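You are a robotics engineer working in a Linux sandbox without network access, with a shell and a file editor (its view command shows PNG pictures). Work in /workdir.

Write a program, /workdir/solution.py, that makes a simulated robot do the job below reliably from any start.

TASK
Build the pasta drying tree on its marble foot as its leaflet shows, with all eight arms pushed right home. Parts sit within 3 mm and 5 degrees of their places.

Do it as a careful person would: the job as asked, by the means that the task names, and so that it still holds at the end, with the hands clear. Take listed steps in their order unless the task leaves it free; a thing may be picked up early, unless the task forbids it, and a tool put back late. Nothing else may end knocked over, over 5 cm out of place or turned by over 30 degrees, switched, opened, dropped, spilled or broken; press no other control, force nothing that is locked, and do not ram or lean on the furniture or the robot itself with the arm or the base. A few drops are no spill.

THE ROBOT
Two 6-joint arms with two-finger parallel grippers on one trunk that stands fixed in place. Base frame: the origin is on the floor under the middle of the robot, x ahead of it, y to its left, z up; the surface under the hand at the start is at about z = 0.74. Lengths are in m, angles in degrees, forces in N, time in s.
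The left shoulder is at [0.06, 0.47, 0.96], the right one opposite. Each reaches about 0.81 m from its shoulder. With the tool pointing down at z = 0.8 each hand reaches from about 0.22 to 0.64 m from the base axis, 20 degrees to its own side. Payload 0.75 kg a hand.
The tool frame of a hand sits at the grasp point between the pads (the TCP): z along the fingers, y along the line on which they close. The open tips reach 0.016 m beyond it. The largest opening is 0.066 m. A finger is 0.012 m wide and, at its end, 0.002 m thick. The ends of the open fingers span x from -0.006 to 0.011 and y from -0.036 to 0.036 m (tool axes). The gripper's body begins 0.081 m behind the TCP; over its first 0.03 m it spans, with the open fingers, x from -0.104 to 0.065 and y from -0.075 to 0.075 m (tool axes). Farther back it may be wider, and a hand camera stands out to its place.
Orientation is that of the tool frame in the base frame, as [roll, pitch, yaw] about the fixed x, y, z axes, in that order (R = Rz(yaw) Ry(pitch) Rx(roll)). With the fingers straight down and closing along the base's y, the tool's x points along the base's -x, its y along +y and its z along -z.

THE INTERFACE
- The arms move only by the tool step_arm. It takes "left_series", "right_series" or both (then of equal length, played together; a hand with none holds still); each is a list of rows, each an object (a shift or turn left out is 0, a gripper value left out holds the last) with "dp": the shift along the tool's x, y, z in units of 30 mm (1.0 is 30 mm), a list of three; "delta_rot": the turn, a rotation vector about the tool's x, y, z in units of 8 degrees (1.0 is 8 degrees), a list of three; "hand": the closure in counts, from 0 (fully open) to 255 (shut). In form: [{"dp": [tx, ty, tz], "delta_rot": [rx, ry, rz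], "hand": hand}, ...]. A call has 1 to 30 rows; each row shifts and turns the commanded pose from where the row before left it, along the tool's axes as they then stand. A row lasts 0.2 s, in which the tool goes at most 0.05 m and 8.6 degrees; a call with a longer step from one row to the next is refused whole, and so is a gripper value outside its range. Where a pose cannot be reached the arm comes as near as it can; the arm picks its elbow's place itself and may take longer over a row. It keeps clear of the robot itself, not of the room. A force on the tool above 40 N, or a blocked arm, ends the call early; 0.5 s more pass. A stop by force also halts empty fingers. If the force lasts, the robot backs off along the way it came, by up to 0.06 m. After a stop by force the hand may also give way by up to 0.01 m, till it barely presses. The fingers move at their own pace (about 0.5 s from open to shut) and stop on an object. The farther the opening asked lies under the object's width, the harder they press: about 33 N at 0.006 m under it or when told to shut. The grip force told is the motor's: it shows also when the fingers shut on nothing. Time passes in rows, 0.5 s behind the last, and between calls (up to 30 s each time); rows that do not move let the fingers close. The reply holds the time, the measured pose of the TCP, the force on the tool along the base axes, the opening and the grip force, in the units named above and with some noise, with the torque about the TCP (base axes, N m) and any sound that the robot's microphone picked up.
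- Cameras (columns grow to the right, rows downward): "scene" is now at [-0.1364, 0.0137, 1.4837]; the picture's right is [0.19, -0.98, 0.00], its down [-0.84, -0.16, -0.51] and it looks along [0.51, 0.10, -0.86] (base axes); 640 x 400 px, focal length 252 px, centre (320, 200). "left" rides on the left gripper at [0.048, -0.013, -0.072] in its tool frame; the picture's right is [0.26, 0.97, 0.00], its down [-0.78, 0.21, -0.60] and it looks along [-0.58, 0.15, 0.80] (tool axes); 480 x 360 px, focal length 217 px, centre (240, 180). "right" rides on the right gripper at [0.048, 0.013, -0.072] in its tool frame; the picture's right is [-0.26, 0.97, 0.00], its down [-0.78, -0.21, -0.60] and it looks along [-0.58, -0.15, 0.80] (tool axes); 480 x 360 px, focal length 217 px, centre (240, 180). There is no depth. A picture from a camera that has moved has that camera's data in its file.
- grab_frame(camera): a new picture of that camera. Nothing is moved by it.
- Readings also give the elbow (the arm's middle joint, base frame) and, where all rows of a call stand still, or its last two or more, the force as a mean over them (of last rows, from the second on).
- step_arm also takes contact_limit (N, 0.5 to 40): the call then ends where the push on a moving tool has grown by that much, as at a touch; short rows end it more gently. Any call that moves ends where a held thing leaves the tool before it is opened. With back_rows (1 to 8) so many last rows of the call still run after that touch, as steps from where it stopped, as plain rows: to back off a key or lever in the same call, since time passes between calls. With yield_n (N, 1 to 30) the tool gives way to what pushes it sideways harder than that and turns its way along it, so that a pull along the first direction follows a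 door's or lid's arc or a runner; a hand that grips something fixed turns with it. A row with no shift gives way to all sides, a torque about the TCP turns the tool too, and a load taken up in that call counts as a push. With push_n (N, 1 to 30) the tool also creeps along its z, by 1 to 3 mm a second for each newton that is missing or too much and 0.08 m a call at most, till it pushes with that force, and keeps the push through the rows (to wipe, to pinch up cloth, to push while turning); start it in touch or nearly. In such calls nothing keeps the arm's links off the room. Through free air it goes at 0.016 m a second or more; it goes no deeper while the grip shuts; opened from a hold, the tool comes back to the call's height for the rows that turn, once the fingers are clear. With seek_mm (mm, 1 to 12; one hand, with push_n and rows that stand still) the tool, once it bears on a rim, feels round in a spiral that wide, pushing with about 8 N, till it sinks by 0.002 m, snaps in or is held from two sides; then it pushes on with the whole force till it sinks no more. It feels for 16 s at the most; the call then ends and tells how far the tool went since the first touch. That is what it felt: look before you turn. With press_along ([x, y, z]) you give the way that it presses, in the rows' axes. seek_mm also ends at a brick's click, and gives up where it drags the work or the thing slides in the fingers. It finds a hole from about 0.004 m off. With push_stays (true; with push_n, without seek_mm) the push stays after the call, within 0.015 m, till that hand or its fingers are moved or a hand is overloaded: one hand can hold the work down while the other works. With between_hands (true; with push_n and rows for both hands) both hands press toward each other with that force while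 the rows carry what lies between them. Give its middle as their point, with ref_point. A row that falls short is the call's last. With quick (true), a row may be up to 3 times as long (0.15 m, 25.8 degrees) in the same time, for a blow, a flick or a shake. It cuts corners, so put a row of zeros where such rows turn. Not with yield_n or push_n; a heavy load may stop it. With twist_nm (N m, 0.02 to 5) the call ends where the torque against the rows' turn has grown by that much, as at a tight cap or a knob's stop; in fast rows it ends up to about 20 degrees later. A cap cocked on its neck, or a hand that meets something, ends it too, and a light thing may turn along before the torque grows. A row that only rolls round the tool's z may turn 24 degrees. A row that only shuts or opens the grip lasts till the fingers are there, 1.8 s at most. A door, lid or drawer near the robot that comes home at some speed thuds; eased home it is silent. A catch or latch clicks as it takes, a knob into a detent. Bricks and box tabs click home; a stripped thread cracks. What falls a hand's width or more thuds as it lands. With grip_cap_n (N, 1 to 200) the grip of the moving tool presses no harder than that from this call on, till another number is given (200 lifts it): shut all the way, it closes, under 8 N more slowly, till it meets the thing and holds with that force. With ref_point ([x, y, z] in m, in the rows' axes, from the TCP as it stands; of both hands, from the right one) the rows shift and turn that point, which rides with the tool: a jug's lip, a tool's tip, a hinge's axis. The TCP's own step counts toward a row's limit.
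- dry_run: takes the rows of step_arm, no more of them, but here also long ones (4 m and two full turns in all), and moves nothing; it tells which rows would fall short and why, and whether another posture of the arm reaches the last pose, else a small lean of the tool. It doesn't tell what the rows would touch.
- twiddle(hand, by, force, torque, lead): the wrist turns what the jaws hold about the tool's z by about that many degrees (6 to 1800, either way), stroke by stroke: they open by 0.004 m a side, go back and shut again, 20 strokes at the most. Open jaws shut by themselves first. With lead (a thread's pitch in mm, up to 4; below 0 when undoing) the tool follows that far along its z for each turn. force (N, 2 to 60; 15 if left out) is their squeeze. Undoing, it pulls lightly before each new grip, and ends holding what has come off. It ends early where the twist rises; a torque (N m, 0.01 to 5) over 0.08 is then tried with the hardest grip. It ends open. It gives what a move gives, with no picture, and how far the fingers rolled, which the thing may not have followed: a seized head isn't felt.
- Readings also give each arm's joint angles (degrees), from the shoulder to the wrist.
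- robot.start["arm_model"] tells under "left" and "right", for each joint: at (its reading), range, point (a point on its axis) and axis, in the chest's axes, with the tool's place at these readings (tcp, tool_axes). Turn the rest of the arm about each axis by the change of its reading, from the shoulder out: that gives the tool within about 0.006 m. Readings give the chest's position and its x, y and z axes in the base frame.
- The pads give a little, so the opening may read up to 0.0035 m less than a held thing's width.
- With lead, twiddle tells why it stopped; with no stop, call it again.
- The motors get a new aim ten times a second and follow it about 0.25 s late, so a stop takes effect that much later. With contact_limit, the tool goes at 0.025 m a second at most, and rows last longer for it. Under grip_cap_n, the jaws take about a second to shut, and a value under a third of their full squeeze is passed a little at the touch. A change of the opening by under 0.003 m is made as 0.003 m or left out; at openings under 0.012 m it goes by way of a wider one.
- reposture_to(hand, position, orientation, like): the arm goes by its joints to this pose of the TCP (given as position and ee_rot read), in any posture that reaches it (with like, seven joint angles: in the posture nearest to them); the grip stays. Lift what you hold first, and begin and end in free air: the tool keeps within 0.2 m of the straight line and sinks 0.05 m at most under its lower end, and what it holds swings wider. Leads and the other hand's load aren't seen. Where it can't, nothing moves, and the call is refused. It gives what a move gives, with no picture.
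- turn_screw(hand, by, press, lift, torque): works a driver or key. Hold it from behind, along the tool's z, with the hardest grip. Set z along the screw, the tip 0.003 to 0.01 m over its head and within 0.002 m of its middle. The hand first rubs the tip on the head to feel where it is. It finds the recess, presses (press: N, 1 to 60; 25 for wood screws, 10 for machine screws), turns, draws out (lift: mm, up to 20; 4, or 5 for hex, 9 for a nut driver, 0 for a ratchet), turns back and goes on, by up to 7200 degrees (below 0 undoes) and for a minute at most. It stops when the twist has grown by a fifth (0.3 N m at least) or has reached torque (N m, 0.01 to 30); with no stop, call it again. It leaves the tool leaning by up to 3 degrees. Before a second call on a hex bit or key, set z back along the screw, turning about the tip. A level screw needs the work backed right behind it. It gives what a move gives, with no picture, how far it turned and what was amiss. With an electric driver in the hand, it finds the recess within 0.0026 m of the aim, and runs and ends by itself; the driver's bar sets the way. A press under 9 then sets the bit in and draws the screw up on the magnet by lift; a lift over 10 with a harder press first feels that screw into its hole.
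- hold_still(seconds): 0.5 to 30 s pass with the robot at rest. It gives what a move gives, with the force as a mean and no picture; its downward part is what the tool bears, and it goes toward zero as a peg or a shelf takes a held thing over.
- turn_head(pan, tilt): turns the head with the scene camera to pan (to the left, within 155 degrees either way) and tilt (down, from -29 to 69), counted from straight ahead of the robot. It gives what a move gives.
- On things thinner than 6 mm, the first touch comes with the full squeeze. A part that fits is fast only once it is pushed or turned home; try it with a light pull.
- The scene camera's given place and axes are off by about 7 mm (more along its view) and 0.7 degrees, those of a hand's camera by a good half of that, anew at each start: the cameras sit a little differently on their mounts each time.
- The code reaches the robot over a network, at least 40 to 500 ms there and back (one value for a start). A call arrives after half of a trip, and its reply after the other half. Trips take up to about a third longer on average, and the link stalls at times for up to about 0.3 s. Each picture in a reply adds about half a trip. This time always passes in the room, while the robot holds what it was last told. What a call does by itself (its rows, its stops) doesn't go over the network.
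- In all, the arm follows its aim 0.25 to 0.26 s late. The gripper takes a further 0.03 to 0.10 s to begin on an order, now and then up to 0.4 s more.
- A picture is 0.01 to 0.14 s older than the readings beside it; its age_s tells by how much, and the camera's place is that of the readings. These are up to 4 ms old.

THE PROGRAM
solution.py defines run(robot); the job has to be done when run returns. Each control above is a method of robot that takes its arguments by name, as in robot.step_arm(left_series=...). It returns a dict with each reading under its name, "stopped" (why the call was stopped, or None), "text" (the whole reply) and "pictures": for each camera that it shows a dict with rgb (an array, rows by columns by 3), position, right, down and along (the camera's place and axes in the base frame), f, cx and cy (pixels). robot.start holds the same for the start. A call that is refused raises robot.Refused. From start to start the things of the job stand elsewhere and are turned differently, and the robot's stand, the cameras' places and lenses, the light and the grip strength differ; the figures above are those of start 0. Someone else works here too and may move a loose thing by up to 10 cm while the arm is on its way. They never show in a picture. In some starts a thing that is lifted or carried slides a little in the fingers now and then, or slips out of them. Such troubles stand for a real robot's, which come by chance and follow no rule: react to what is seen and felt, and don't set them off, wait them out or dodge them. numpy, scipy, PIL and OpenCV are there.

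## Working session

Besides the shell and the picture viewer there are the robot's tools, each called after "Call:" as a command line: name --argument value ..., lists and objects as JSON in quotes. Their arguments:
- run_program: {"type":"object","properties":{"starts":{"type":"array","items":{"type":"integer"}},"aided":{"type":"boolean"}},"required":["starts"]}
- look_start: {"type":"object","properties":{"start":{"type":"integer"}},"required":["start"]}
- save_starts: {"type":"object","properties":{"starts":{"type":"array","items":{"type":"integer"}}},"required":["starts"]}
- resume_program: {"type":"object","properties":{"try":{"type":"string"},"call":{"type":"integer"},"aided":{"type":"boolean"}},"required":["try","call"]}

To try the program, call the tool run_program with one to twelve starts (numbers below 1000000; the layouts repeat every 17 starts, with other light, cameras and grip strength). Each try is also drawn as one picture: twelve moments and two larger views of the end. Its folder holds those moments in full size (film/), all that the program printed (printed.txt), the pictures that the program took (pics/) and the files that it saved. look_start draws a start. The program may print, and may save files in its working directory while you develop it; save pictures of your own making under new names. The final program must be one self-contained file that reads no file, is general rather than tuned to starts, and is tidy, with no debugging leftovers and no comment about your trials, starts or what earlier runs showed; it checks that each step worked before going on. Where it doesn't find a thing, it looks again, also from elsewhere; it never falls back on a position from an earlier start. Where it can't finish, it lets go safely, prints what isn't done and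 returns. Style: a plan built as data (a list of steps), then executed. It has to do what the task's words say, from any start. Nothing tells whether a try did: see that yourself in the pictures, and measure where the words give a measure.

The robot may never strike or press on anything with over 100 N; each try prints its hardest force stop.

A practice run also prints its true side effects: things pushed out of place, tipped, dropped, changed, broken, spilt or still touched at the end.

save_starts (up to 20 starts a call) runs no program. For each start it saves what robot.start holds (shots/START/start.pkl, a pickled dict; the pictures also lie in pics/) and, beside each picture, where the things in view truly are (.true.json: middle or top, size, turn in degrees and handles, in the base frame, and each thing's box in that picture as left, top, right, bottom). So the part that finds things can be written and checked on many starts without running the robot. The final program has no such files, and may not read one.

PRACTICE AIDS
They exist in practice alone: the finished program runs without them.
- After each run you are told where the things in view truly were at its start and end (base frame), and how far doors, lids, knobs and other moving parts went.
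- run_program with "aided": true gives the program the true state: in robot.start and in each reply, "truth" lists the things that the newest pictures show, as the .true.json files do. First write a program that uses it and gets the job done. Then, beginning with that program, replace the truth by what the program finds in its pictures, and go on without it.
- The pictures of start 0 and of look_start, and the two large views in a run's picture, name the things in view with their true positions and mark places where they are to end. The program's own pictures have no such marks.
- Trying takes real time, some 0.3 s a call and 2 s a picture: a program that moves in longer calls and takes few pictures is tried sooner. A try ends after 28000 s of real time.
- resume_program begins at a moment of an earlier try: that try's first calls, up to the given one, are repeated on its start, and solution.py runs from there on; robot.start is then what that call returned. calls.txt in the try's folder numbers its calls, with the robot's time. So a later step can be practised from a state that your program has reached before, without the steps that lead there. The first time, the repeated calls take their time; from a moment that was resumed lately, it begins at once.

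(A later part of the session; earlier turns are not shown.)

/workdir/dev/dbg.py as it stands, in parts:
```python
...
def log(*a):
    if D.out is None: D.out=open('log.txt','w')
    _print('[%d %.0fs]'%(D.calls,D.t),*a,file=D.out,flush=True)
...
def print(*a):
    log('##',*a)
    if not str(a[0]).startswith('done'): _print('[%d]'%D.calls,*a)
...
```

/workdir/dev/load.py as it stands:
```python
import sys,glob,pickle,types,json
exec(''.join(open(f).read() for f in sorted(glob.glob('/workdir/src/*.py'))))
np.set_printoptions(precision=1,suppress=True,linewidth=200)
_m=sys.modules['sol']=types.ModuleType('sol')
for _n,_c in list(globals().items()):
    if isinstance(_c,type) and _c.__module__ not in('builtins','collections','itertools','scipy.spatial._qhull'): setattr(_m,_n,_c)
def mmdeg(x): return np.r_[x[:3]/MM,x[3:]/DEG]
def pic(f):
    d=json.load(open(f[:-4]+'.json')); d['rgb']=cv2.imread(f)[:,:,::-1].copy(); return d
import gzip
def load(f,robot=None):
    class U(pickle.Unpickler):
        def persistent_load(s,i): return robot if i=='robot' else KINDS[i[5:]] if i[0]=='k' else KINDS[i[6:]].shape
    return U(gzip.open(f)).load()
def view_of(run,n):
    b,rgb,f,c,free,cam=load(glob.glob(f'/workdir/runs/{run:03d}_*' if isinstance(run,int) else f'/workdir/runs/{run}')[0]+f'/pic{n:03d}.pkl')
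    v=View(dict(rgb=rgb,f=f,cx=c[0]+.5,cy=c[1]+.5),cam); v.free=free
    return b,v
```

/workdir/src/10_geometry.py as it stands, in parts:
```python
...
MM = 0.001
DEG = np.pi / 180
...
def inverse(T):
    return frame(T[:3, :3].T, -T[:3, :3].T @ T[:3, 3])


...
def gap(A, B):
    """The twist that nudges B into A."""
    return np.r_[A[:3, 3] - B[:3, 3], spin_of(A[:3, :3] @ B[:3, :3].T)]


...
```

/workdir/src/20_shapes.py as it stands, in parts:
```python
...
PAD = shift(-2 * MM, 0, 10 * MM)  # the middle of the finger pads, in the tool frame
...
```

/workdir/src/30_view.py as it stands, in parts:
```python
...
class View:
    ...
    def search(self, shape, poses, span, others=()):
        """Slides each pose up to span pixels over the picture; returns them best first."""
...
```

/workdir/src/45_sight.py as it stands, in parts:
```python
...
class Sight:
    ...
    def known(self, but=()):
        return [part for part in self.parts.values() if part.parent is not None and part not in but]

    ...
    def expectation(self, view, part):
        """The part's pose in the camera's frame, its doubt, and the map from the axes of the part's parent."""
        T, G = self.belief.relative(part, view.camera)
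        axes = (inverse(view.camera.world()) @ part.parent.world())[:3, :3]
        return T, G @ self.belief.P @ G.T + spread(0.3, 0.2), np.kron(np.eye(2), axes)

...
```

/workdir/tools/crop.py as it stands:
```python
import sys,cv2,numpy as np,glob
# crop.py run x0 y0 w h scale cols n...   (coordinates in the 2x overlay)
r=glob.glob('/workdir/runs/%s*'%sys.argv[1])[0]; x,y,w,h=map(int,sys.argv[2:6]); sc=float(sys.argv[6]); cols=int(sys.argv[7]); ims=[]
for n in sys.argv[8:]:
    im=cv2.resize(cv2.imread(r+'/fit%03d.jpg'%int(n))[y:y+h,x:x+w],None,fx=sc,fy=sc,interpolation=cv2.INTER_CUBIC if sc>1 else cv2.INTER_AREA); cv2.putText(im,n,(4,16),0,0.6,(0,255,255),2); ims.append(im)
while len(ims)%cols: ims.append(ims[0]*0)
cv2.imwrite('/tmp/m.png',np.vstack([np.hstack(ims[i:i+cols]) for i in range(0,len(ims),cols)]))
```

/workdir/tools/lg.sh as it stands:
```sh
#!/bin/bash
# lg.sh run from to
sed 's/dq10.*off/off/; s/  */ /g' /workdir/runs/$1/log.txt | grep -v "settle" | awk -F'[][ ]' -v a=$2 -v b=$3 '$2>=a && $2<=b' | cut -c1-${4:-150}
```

```bash
cd /workdir; tools/lg.sh 040_start237 385 442 190 | grep -v -E "track (foot|column|spacer|finial) OK"
```

```text
[386 777s] pic 88 left
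[386 777s] track teal hub OK 0.95/255 [-0.2 -0.3 0.4 -0.1 -0. -0.1]
[386 777s] truth foot [425, 12, 760] y175 t0 | column [425, 12, 838] y174 t0 | dark hub [425, 12, 921] y83 t0 | spacer [425, 12, 959] y83 t0 | teal hub [425, 12, 997] y83 t0 | d22 | d21 | d2
[392 786s] GRASPED left teal hub () w 55.4 tilt 40 [-1.8 0. -0. 0. -0.3 -0. ] q [-50. 20. 82. -3. 40. 3.]
[394 797s] TURNED -49 -47.7 F [-10.6 9.9 -0.9] [419.5 10.6 740.2]
[395 799s] TURNED 2 2.4 F [-4.2 2.7 -0.5] [419.5 10.6 740.2]
[396 799s] pic 89 left
[396 799s] track teal hub OK 0.95/203 0.95/203 [ 0.4 1.6 0.6 0.3 -0.1 0.7]
[399 808s] pic 90 right
[399 808s] track arm 5 OK 0.99/150 [ 1.3 -0.3 -0.3 0.1 -0.1 0.1]
[401 810s] pic 91 right
[401 810s] track arm 5 OK 0.98/141 [ 0.5 -0.1 -0.1 0.1 0.1 -0. ]
[405 817s] GRASPED right arm 5 (0,) w 8.6 tilt 35 [-0.2 -0. -0.1 -0. 0.1 -0. ] q [ 38. 50. 75. -27. 78. 139.]
[409 827s] pic 92 left
[409 827s] track teal hub OK 0.95/203 0.95/203 [0. 0.1 0. 0. 0. 0. ]
[410 827s] pic 93 right
[410 827s] track arm 5 OK 0.31/45 0.77/35 [20.6 16.3 15.5 5. -6. -1.5]
[410 827s] track dark hub OK 0.89/149 [-0.5 0.5 -1. 0.1 -0.6 2.5]
[410 827s] track teal hub OK 0.85/26 [-0.1 0. 0.3 0. 0.1 -0.1]
[412 831s] pic 94 left
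[412 831s] track arm 5 OK 0.70/47 0.73/44 [-0.1 -0.2 -0.1 -0. 0.2 -0. ]
[416 836s] pic 95 right
[416 836s] track arm 5 NO 0.56/57 0.57/56 [332.4 -56.6 997.9]
[416 836s] track arm 5 NO 0.56/57 0.57/56 [332.4 -56.6 997.9]
[416 836s] ## trouble (push arm 1 of 4 home in the teal hub): the arm 5 is not to be seen in the right hand
[418 840s] pic 96 left
[418 840s] track teal hub OK 0.95/203 0.95/203 [-0. 0. 0. 0. -0. 0.]
[419 840s] pic 97 right
[419 840s] track arm 5 NO 0.50/20 0.69/36 [ 313.1 -70.5 1072.7]
[419 840s] track arm 5 OK 0.50/20 0.70/47 [ 9.6 5.2 16.3 4.9 -4.8 -2.3]
[419 840s] track dark hub NO 0.55/94 0.55/94 [419.6 12.4 896.2]
[419 840s] track spacer NO 0.45/20 0.45/20 [419.6 12.3 932.6]
[421 845s] pic 98 left
[421 845s] track arm 5 OK 0.76/42 0.81/43 [-1.7 0.1 -5.1 -1.5 1.9 0.1]
[425 850s] pic 99 right
[425 850s] track arm 5 NO 0.45/74 0.54/71 [331.8 -57.2 998.4]
[425 850s] track arm 5 NO 0.45/74 0.72/32 [331.8 -57.2 998.4]
[425 850s] ## trouble (push arm 1 of 4 home in the teal hub): the arm 5 is not to be seen in the right hand
[427 854s] pic 100 left
[427 854s] track teal hub OK 0.94/202 0.94/202 [-0. 0. 0. 0.1 0. -0. ]
[428 854s] pic 101 right
[428 854s] track arm 5 OK 0.65/20 0.71/38 [ 0. -0.5 5.2 3.3 -3.6 -0.4]
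[428 854s] track dark hub NO 0.46/48 0.46/48 [419.7 12.4 896.5]
[428 854s] track teal hub OK 1.00/15 [-0.3 0.6 -0.4 -0.1 -0.1 0.2]
[430 858s] pic 102 left
[430 858s] track arm 5 OK 0.68/44 0.74/42 [-0.1 0.1 -1.2 -0.1 -0.1 0.1]
[433 862s] pic 103 right
[433 862s] track arm 5 NO 0.40/85 0.71/34 [332.5 -56.5 997. ]
[433 862s] track arm 5 NO 0.40/85 0.65/34 [332.5 -56.5 997. ]
[433 862s] ## trouble (push arm 1 of 4 home in the teal hub): the arm 5 is not to be seen in the right hand
[435 865s] pic 104 left
[435 865s] track teal hub OK 0.94/202 0.95/202 [-0. 0. 0. 0. 0. -0.]
[436 865s] pic 105 right
[436 865s] track arm 5 NO 0.32/31 0.81/21 [ 317.4 -69.8 1073.6]
[436 865s] track arm 5 OK 0.32/31 0.80/40 [ 5.4 6. -34.5 -15. 17.7 0.7]
[436 865s] track dark hub OK 0.74/47 0.74/47 [ 0. 0. -0.1 0.1 0. 0.2]
[436 865s] track teal hub OK 0.99/69 [-0.2 0.2 -0.2 0. -0.2 0.1]
[438 870s] pic 106 left
[438 870s] track arm 5 OK 0.68/44 0.79/34 [-3. -1.1 6.1 0.8 -1.7 0. ]
[441 874s] pic 107 right
[441 874s] track arm 5 NO 0.36/42 0.66/38 [332.9 -57. 996.7]
[441 874s] track arm 5 NO 0.36/42 0.67/39 [332.9 -57. 996.7]
[441 874s] ## trouble (push arm 1 of 4 home in the teal hub): the arm 5 is not to be seen in the right hand
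[441 874s] ## trouble (push arm 1 of 4 home in the teal hub): there is no place to put the arm 5 down
[441 874s] ## trouble (push arm 1 of 4 home in the teal hub): there is no place to put the arm 5 down
[441 874s] ## trouble (push arm 1 of 4 home in the teal hub): there is no place to put the arm 5 down
[441 874s] ## trouble (push arm 1 of 4 home in the teal hub): there is no place to put the arm 5 down
[441 874s] ## trouble (push arm 1 of 4 home in the teal hub): there is no place to put the arm 5 down
[441 874s] ## trouble (push arm 1 of 4 home in the teal hub): there is no place to put the arm 5 down
```

```bash
cd /workdir; python tools/crop.py 040_start235 0 0 960 720 0.55 3 44 45 47; cp /tmp/m.png /tmp/a.png; python tools/crop.py 040_start237 0 0 960 720 0.55 3 91 93 94 95 97 105; python - <<'E'
import cv2,numpy as np
a=cv2.imread('/tmp/a.png');b=cv2.imread('/tmp/m.png');cv2.imwrite('/tmp/m.png',np.vstack([a,b]))
E
tools/lg.sh 040_start235 0 160 150 | grep -E "pic.*right|calib|track foot|##|GRASP|TURN" | head -50
```

```text
[2 2s] calibrate left True [ 45.5 -12.6 -70.8]
[5 5s] pic 2 right
[5 5s] calibrate right True [ 48.9 14.3 -75.7]
[15 27s] pic 6 right
[17 33s] pic 7 right
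[19 39s] pic 8 right
[24 53s] track foot OK 0.91/92 [ 0.3 -0.1 0.4 -0. -0. 0.6]
[24 53s] track foot OK 0.92/122 [ -1.6 -16. -5.7 -0.5 0. -0.6]
[24 53s] ## done: find the parts
[34 74s] GRASPED left teal hub (0,) w 55.6 tilt 15 [ 0.8 -0. 1. -0.1 -0. 0. ] q [ -38. 51. 65. 12. 76. -138.]
[44 100s] ## done: make room for the tree
[53 121s] GRASPED left spacer (0,) w 33.1 tilt 35 [-0. -0. -1.6 -0. 0.1 -0. ] q [ -34. 62. 50. 38. 74. -104.]
[73 170s] GRASPED left finial (0,) w 33.3 tilt 25 [ 2.2 0. 0.1 0. 0.4 -0.1] q [ -37. 21. 135. 79. 17. -111.]
[86 198s] track foot OK 0.97/93 [-1.9 -1.8 -0.6 -0.1 0.2 -0.4]
[86 198s] track foot OK 0.97/91 [ 0. -0. -0. -0. 0. 1.6]
[88 200s] track foot OK 0.96/81 [-1.1 -0.5 0.2 -0. 0.1 0. ]
[94 211s] GRASPED left foot () w 15.9 tilt 35 [-0.4 -0. 0. -0.1 -0. 0.1] q [-34. 56. 60. -34. 46. 65.]
[101 227s] track foot OK 0.93/91 [ 3.2 -5.8 -0.3 -0. -0.2 0.7]
[103 231s] track foot OK 0.94/89 [-0.4 -0.9 0.1 -0.1 0. 0. ]
[103 231s] ## done: bring the foot within reach
[111 247s] GRASPED left column (0,) w 33.4 tilt 35 [ 0.1 0. 0.4 0.1 0.1 -0.1] q [ -9. 27. 111. -52. 44. 110.]
[114 254s] track foot OK 0.96/26 [ 0.2 -0.9 0.4 -0.2 -0.1 -0. ]
[116 256s] track foot OK 1.00/31 [-0.3 0.1 0. -0.1 0. -0. ]
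[122 265s] track foot OK 1.00/26 [ 0.1 0.1 0.1 0.1 -0. -0. ]
[126 271s] track foot OK 1.00/30 [-0.4 -0.3 -0.1 -0. 0. -0. ]
[126 271s] ## done: put the column on the foot
[135 287s] GRASPED left dark hub (0,) w 55.6 tilt 35 [-0.4 0. 0.6 0. 0.1 0. ] q [ -0. 56. 63. -36. 74. 115.]
[150 313s] ## done: put the dark hub on the column
[155 321s] GRASPED left dark hub () w 55.6 tilt 40 [-1.9 0. 0. 0. -0.3 0. ] q [-35. 31. 79. -36. 46. 61.]
[156 325s] TURNED -17 -15.7 F [-5.9 2.3 -0.6] [503.8 68.4 739.6]
[157 327s] TURNED 2 2.0 F [ 8.8 -4.6 2.6] [503.8 68.4 739.6]
```

View /tmp/m.png

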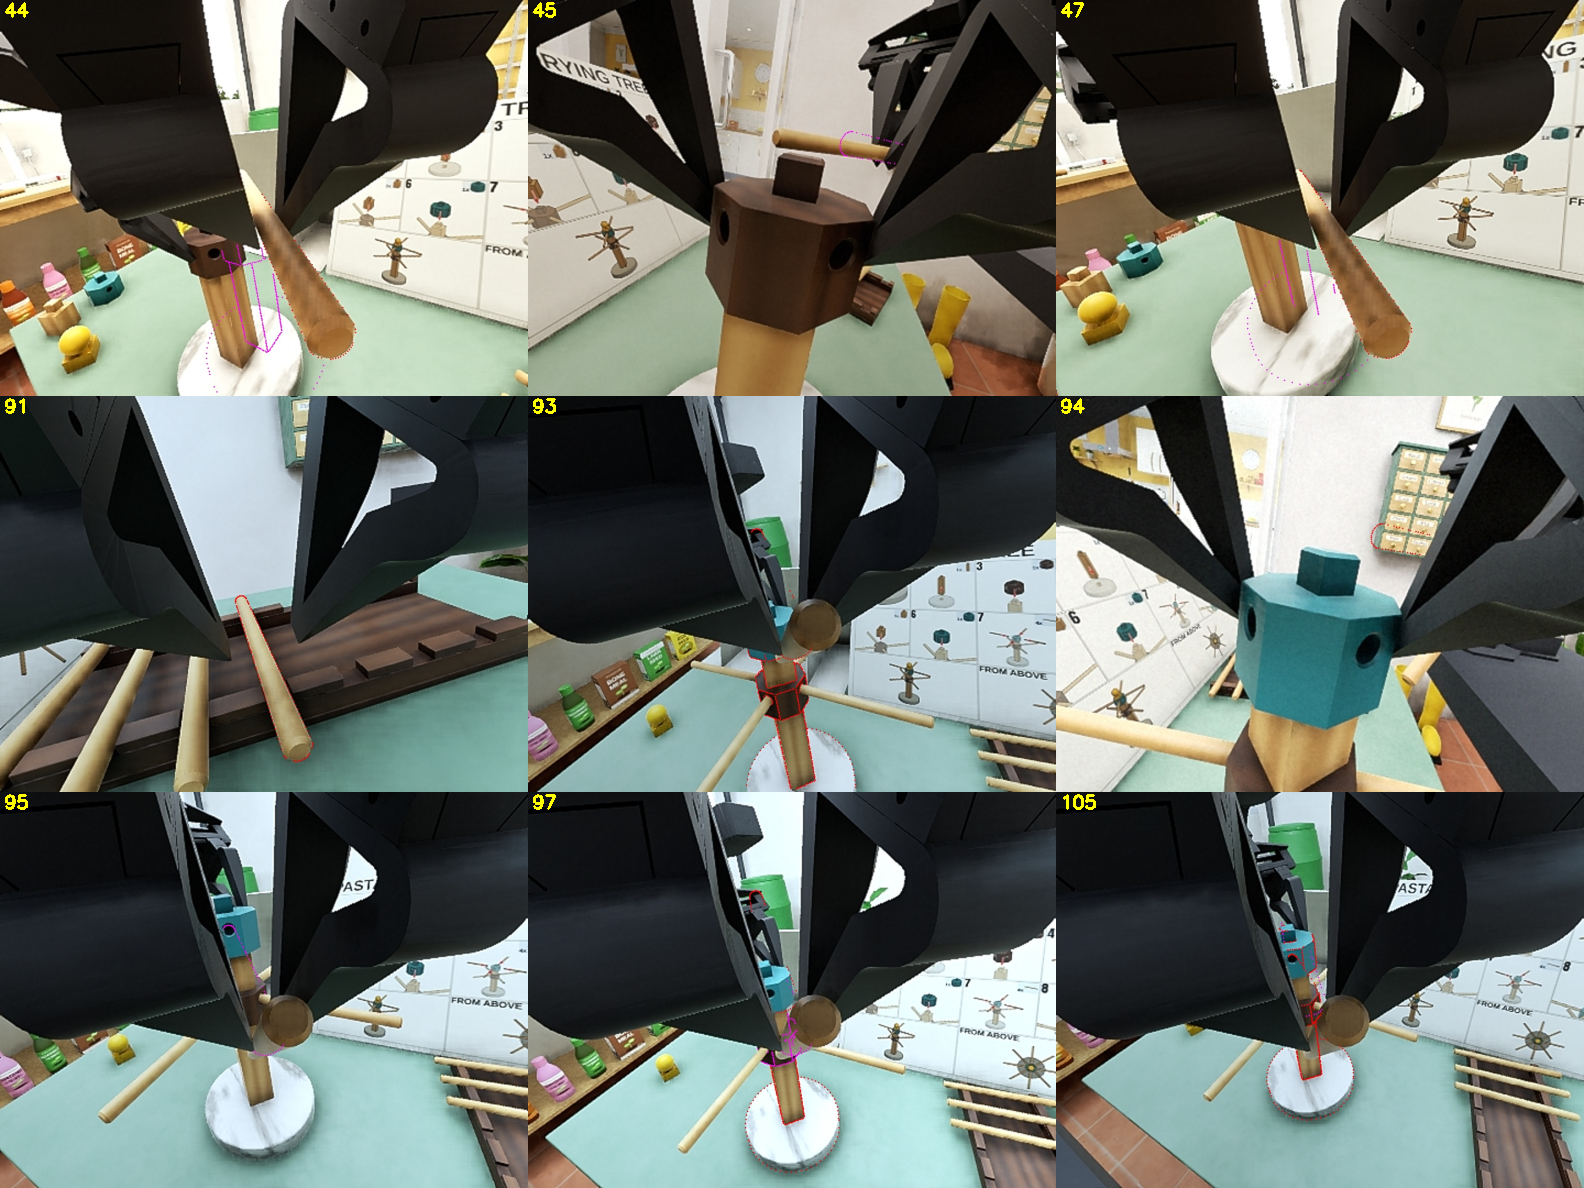

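```bash
cd /workdir; export OMP_NUM_THREADS=1 OPENBLAS_NUM_THREADS=1; cat > dev/bench_sag.py <<'E'
exec(open('/workdir/dev/load.py').read())
import re,os,collections
def cases():
    out=[]
    for d in sorted(glob.glob('/workdir/runs/0[34][0-9]_start*')):
        f=d+'/log.txt'
        if not os.path.exists(f) or int(os.path.basename(d)[:3])<34: continue
        L=open(f).read().split('\n'); cur=None
        for l in L:
            if 'GRASPED right arm' in l: cur=[]; tilt=int(re.search(r'tilt (\d+)',l)[1])
            elif cur is not None:
                m=re.search(r' pic (\d+) (right|left)',l)
                if m: cur.append((int(m[1]),m[2]))
                if 'push right' in l or '##' in l or 'SET DOWN' in l:
                    if len(cur)>=4 and cur[0][1]=='left': out.append((os.path.basename(d),cur,tilt))
                    cur=None
    return out
def pose(run,n):
    b,v=view_of(run,n); p=b.right.load
    if p is None: return None
    P=inverse(PAD)@p.T; ax=P[:3,2]; return -(P[:3,3]@ax)/MM, np.degrees(np.arctan2(-ax[2],ax[0]))
def one(c):
    run,cur,tilt=c
    a,b_,c_=pose(run,cur[1][0]),pose(run,cur[2][0]),pose(run,cur[-1][0])
    if a and b_ and c_: return run,cur[1][0],a[0],a[1],a[1]-b_[1],b_[0]-a[0],b_[1]-c_[1]
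from multiprocessing import Pool
with Pool(2) as p: R=[r for r in p.map(one,cases(),4) if r]
g=collections.defaultdict(list)
for r in R: g[(min((14,21,28,40),key=lambda x:abs(x-r[2])))].append(r)
for k in sorted(g):
    a=np.array([r[2:] for r in g[k]]); print(k,len(a),'swing',np.percentile(-a[:,2],[5,25,50,75,90,97]),'slide',np.percentile(a[:,3],[3,25,50,75,97]))
for r in R:
    if abs(r[4])>5 or abs(r[5])>6: print(r[:2],np.array(r[2:]))
E
python dev/bench_sag.py
```

```text
14 190 swing [-2.2 -1.6 -1.3 -1.  -0.5  1.6] slide [0.2 0.7 1.1 1.7 3.3]
21 95 swing [-2.2 -1.6 -1.3 -0.8 -0.2  1.7] slide [0.1 0.7 1.1 1.3 3. ]
28 3 swing [-1.4 -1.4 -1.4 -1.3 -1.3 -1.3] slide [0.6 0.7 0.8 0.9 0.9]
40 5 swing [-11.   -6.6  -2.9  -1.5  -1.1  -1. ] slide [-2.8 -1.3  1.1  1.3  6.4]
('037_start202', 66) [14.7 35.1  1.6  6.4 -0. ]
('037_start202', 76) [14.3 35.  -6.2  4.   0.3]
('037_start207', 129) [14.3 35.2 -0.5  8.4 -1. ]
('038_start217', 54) [22.3 24.9  3.9 -6.8 -0.4]
('038_start219', 61) [39.6 35.1 12.1  7.1 -4.5]
('038_start219', 150) [40.2 35.   6.6  1.3 -2.8]
('038_start220', 96) [13.6 35.  -9.5  2.3 -1. ]
('038_start222', 71) [11.5 35.1 -1.3 20.9 -1.3]
('040_start229', 63) [19.4 34.8 -7.4  3.2 -1. ]
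('040_start237', 93) [21.1 35.1  7.9 27.9 -0.1]
```

```bash
cd /workdir; export OMP_NUM_THREADS=1 OPENBLAS_NUM_THREADS=1; tools/lg.sh 040_start235 8 24 150; cat > /tmp/t3.py <<'E'
exec(open('/workdir/dev/load.py').read())
for n in (6,7,8,9,41,42,44):
    b,v=view_of('040_start235',n); P=b.belief.P
    for a in b.arms: print(n,a.side,'err',a.linkage.errors,'sd',np.sqrt(np.diag(P)[a.linkage.states])/DEG,'base',mmdeg(gap(a.linkage.parent.T,a.shoulder)),'q',a.linkage.read.round())
e,d,_=b.expectation(v,b.parts['column']); print(mmdeg(np.sqrt(np.diag(d))))
T=json.load(open('/workdir/runs/040_start235/truth044.json'))
for t in T: print(t['name'],t['centre'])
for p in b.known(): print(p.name,p.at/MM)
E
python /tmp/t3.py
```

```text
[8 9s] pic 3 scene
[10 14s] pic 4 left
[10 14s] ident foot OK 0.98/122 [548. 53.8 740. ]
[10 14s] ident spacer NO 0.98/104 [598.1 263.1 739.3]
[10 14s] ident spacer NO 0.61/115 [ 479.7 -160.2 740.6]
[10 14s] ident arm 1 OK 0.92/143 [ 464.7 -197.7 761. ]
[10 14s] ident arm 2 NO 0.62/154 [ 450.1 -144. 760.9]
[10 14s] ident arm 2 NO 0.72/137 [762.2 -80.2 762. ]
[10 14s] ident arm 2 NO 1.00/77 [ 401.1 -169.9 761.2]
[10 14s] ident arm 2 NO 1.00/77 [ 401.1 -169.9 761.2]
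[10 14s] ident arm 2 NO 1.00/77 [ 401.1 -169.9 761.2]
[10 14s] ident arm 2 NO 1.00/77 [ 401.1 -169.9 761.2]
[10 14s] ident arm 2 NO 0.92/104 [ 431.3 -188.9 760.6]
[10 14s] ident arm 2 NO 0.88/102 [ 430.3 -191.2 760.6]
[12 19s] pic 5 left
[12 19s] ident column OK 0.94/228 [465. 295.5 740. ]
[12 19s] ident dark hub NO 0.87/180 [582. 356.3 738. ]
[12 19s] ident spacer OK 0.91/190 [596.9 262. 740. ]
[12 19s] ident teal hub NO 0.94/145 [482. 199.1 739. ]
[15 27s] pic 6 right
[15 27s] ident arm 2 NO 0.70/158 [ 578.5 -391. 771.2]
[15 27s] ident arm 2 NO 1.00/101 [ 386.7 -172.9 765.2]
[15 27s] ident arm 2 NO 0.62/181 [ 621.5 -309.2 747.9]
[15 27s] ident arm 2 NO 0.60/177 [ 494.4 -387.4 750.8]
[17 33s] pic 7 right
[17 33s] track arm 1 OK 0.99/165 [ 31. -15.3 -2.4 -2.1 -2.9 2.7]
[17 33s] ident arm 2 OK 0.99/178 [ 566. -238.5 761. ]
[17 33s] ident arm 3 OK 0.99/179 [ 501.7 -211.6 761. ]
[17 33s] ident arm 4 OK 1.00/179 [ 533.5 -225.1 761. ]
[17 33s] ident arm 5 OK 0.98/161 [ 597.7 -252.4 761. ]
[17 33s] ident arm 6 NO 1.00/120 [ 431.3 -196.3 761.3]
[17 33s] ident arm 6 NO 0.90/121 [ 415.3 -143.3 763.7]
[17 33s] ident arm 6 NO 0.72/128 [ 388.1 -115.5 763.4]
[17 33s] ident arm 6 NO 0.72/153 [726.9 -26.3 760.7]
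[17 33s] ident arm 6 NO 0.87/95 [ 392.4 -199.3 764.3]
[19 39s] pic 8 right
[19 39s] track arm 1 OK 0.98/179 [-0.5 -1.6 -0.3 0.3 0.2 -0.3]
[19 39s] track arm 2 OK 0.95/172 [ 0.3 0.4 -2.2 0.6 1.1 -0. ]
[19 39s] track arm 3 OK 0.98/177 [ 0.1 -0.1 -0.2 0.1 -0.1 -0. ]
[19 39s] track arm 4 OK 0.98/175 [ 0. 0. -0.1 0.1 0. -0. ]
[19 39s] track arm 5 OK 0.89/175 [ 0.2 0.1 -0.6 0.2 0.2 0. ]
[19 39s] ident arm 6 OK 0.99/177 [ 373.7 -159.2 761. ]
[19 39s] ident arm 7 OK 0.94/142 [ 435.6 -193.7 761. ]
[19 39s] ident arm 8 OK 0.99/139 [ 405.2 -175. 761. ]
[22 49s] pic 9 left
[22 49s] track column OK 0.99/282 [ 0.6 1.4 -0.5 0.2 0.2 0. ]
[22 49s] track spacer OK 0.93/124 [ 0.2 0.2 0.1 -0. -0. 0.2]
[22 49s] ident dark hub OK 0.87/262 [580.6 358.4 740. ]
[22 49s] ident finial OK 0.91/125 [376.6 298.2 740. ]
[24 53s] pic 10 left
[24 53s] track foot OK 0.91/92 [ 0.3 -0.1 0.4 -0. -0. 0.6]
[24 53s] track column OK 0.93/253 [-1. -0.1 0.1 0. 0.1 -0.1]
[24 53s] track dark hub OK 0.92/249 [ 0.2 0.1 -0.1 -0. 0. 0.2]
[24 53s] ident teal hub OK 0.85/182 [485.3 198.6 740. ]
[24 53s] track foot OK 0.92/122 [ -1.6 -16. -5.7 -0.5 0. -0.6]
[24 53s] workplace [480. 50. 740.] foot [552.5 53.4 740. ] table [340. 715. 715.]
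[24 53s] ## done: find the parts
6 left err [ 0.5 -0.1 -0.1 -0.7 -1.3  0.7] sd [0.8 0.6 0.7 0.4 0.8 1.4] base [-2.7  3.3 -0.7  0.  -0.   0. ] q [  7. -30. 111.   1. 101.   7.]
6 right err [0. 0. 0. 0. 0. 0.] sd [1.2 0.7 0.7 3.  2.  3. ] base [0. 0. 0. 0. 0. 0.] q [  9. -12. 129.   0.  63.  -3.]
7 left err [ 0.5 -0.1 -0.1 -0.7 -1.3  0.7] sd [0.8 0.6 0.7 0.4 0.8 1.4] base [-2.7  3.3 -0.7  0.  -0.   0. ] q [  7. -30. 111.   1. 101.   7.]
7 right err [0. 0. 0. 0. 0. 0.] sd [1.2 0.7 0.7 3.  2.  3. ] base [0. 0. 0. 0. 0. 0.] q [ 28.  31.  69.  -0.  80. -28.]
8 left err [ 0.9 -0.1 -0.1 -0.6 -1.3 -0. ] sd [0.7 0.6 0.7 0.4 0.8 1.2] base [-2.6  1.9 -0.7  0.  -0.   0. ] q [  7. -30. 111.   1. 101.   7.]
8 right err [ 0.6 -0.1  0.2  2.3  1.3  1.7] sd [0.9 0.6 0.7 1.  1.1 1.4] base [-6.7  1.   1.3  0.  -0.   0. ] q [32. 31. 71.  3. 91. 17.]
9 left err [ 0.8 -0.1 -0.1 -0.6 -1.3 -0.6] sd [0.7 0.6 0.7 0.4 0.8 1. ] base [-3.1 -0.1 -0.6  0.  -0.   0. ] q [-19.   3. 112.   1.  67.   3.]
9 right err [ 1.  -0.1  0.1  0.6  1.   1.7] sd [0.7 0.6 0.7 0.5 0.8 0.7] base [-10.4   3.4   1.6  -0.   -0.    0. ] q [-10. -29. 109.  -1.  98. -11.]
41 left err [ 1.4  0.2 -0.2 -0.7 -1.6  0.6] sd [0.5 0.3 0.3 0.2 0.2 0.3] base [-4.3 -2.5  0.2 -0.  -0.   0. ] q [-32.  36.  70. -39.  58.  74.]
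41 right err [ 0.8 -0.1  0.1  0.7  0.9  1.9] sd [0.7 0.6 0.7 0.5 0.8 0.7] base [-11.6   4.6   1.5  -0.   -0.    0. ] q [  28.   12.  133.   75.   21. -109.]
42 left err [ 1.5  0.2 -0.2 -0.7 -1.6  0.6] sd [0.5 0.3 0.3 0.2 0.2 0.3] base [-4.8 -3.2  0.2 -0.  -0.   0. ] q [-32.  37.  70. -39.  59.  74.]
42 right err [ 0.7 -0.3 -0.1  0.5  1.6  1.8] sd [0.6 0.5 0.5 0.3 0.3 0.7] base [-10.8   6.6  -2.6  -0.   -0.    0. ] q [  30.   19.  131.   85.   19. -118.]
44 left err [ 1.5  0.2 -0.1 -0.7 -1.6  0.6] sd [0.5 0.3 0.3 0.2 0.2 0.3] base [-4.9 -3.4  0.2 -0.  -0.   0. ] q [-32.  36.  70. -39.  58.  74.]
44 right err [ 0.7  0.1 -0.5  0.5  1.5  1.7] sd [0.6 0.5 0.5 0.3 0.3 0.7] base [-12.1   6.   -2.   -0.   -0.    0. ] q [49. 15. 88. -1. 40. -1.]
[4.5 3.7 3.1 0.8 1.5 0.9]
marble foot [0.494, 0.064, 0.76]
tall column [0.494, 0.064, 0.839]
dark hub [0.494, 0.064, 0.922]
short spacer [0.389, 0.381, 0.767]
teal hub [0.466, 0.399, 0.765]
ball finial [0.386, 0.276, 0.766]
drying arm [0.439, -0.048, 0.991]
drying arm [0.424, -0.19, 0.761]
drying arm [0.456, -0.204, 0.761]
drying arm [0.488, -0.218, 0.761]
drying arm [0.52, -0.232, 0.761]
drying arm [0.552, -0.246, 0.761]
drying arm [0.584, -0.26, 0.761]
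drying arm [0.616, -0.274, 0.761]
arm rest [0.504, -0.225, 0.75]
leaflet [0.801, 0.26, 0.873]
foot [505.1  69.4 739.7]
column [505.1  69.4 765.7]
dark hub [504.8  69.  895.8]
spacer [393.  382.2 740.2]
teal hub [469.8 401.1 740.3]
finial [391.1 280.8 740. ]
arm 1 [ 470.9 -201.7  761. ]
arm 2 [ 568.6 -242.   761. ]
arm 3 [ 503.4 -215.2  761. ]
arm 4 [ 536.  -228.6  761. ]
arm 5 [ 601.4 -255.5  761. ]
arm 6 [417.2 -33.4 991.7]
arm 7 [ 436.1 -194.3  761. ]
arm 8 [ 406.2 -174.8  761. ]
```

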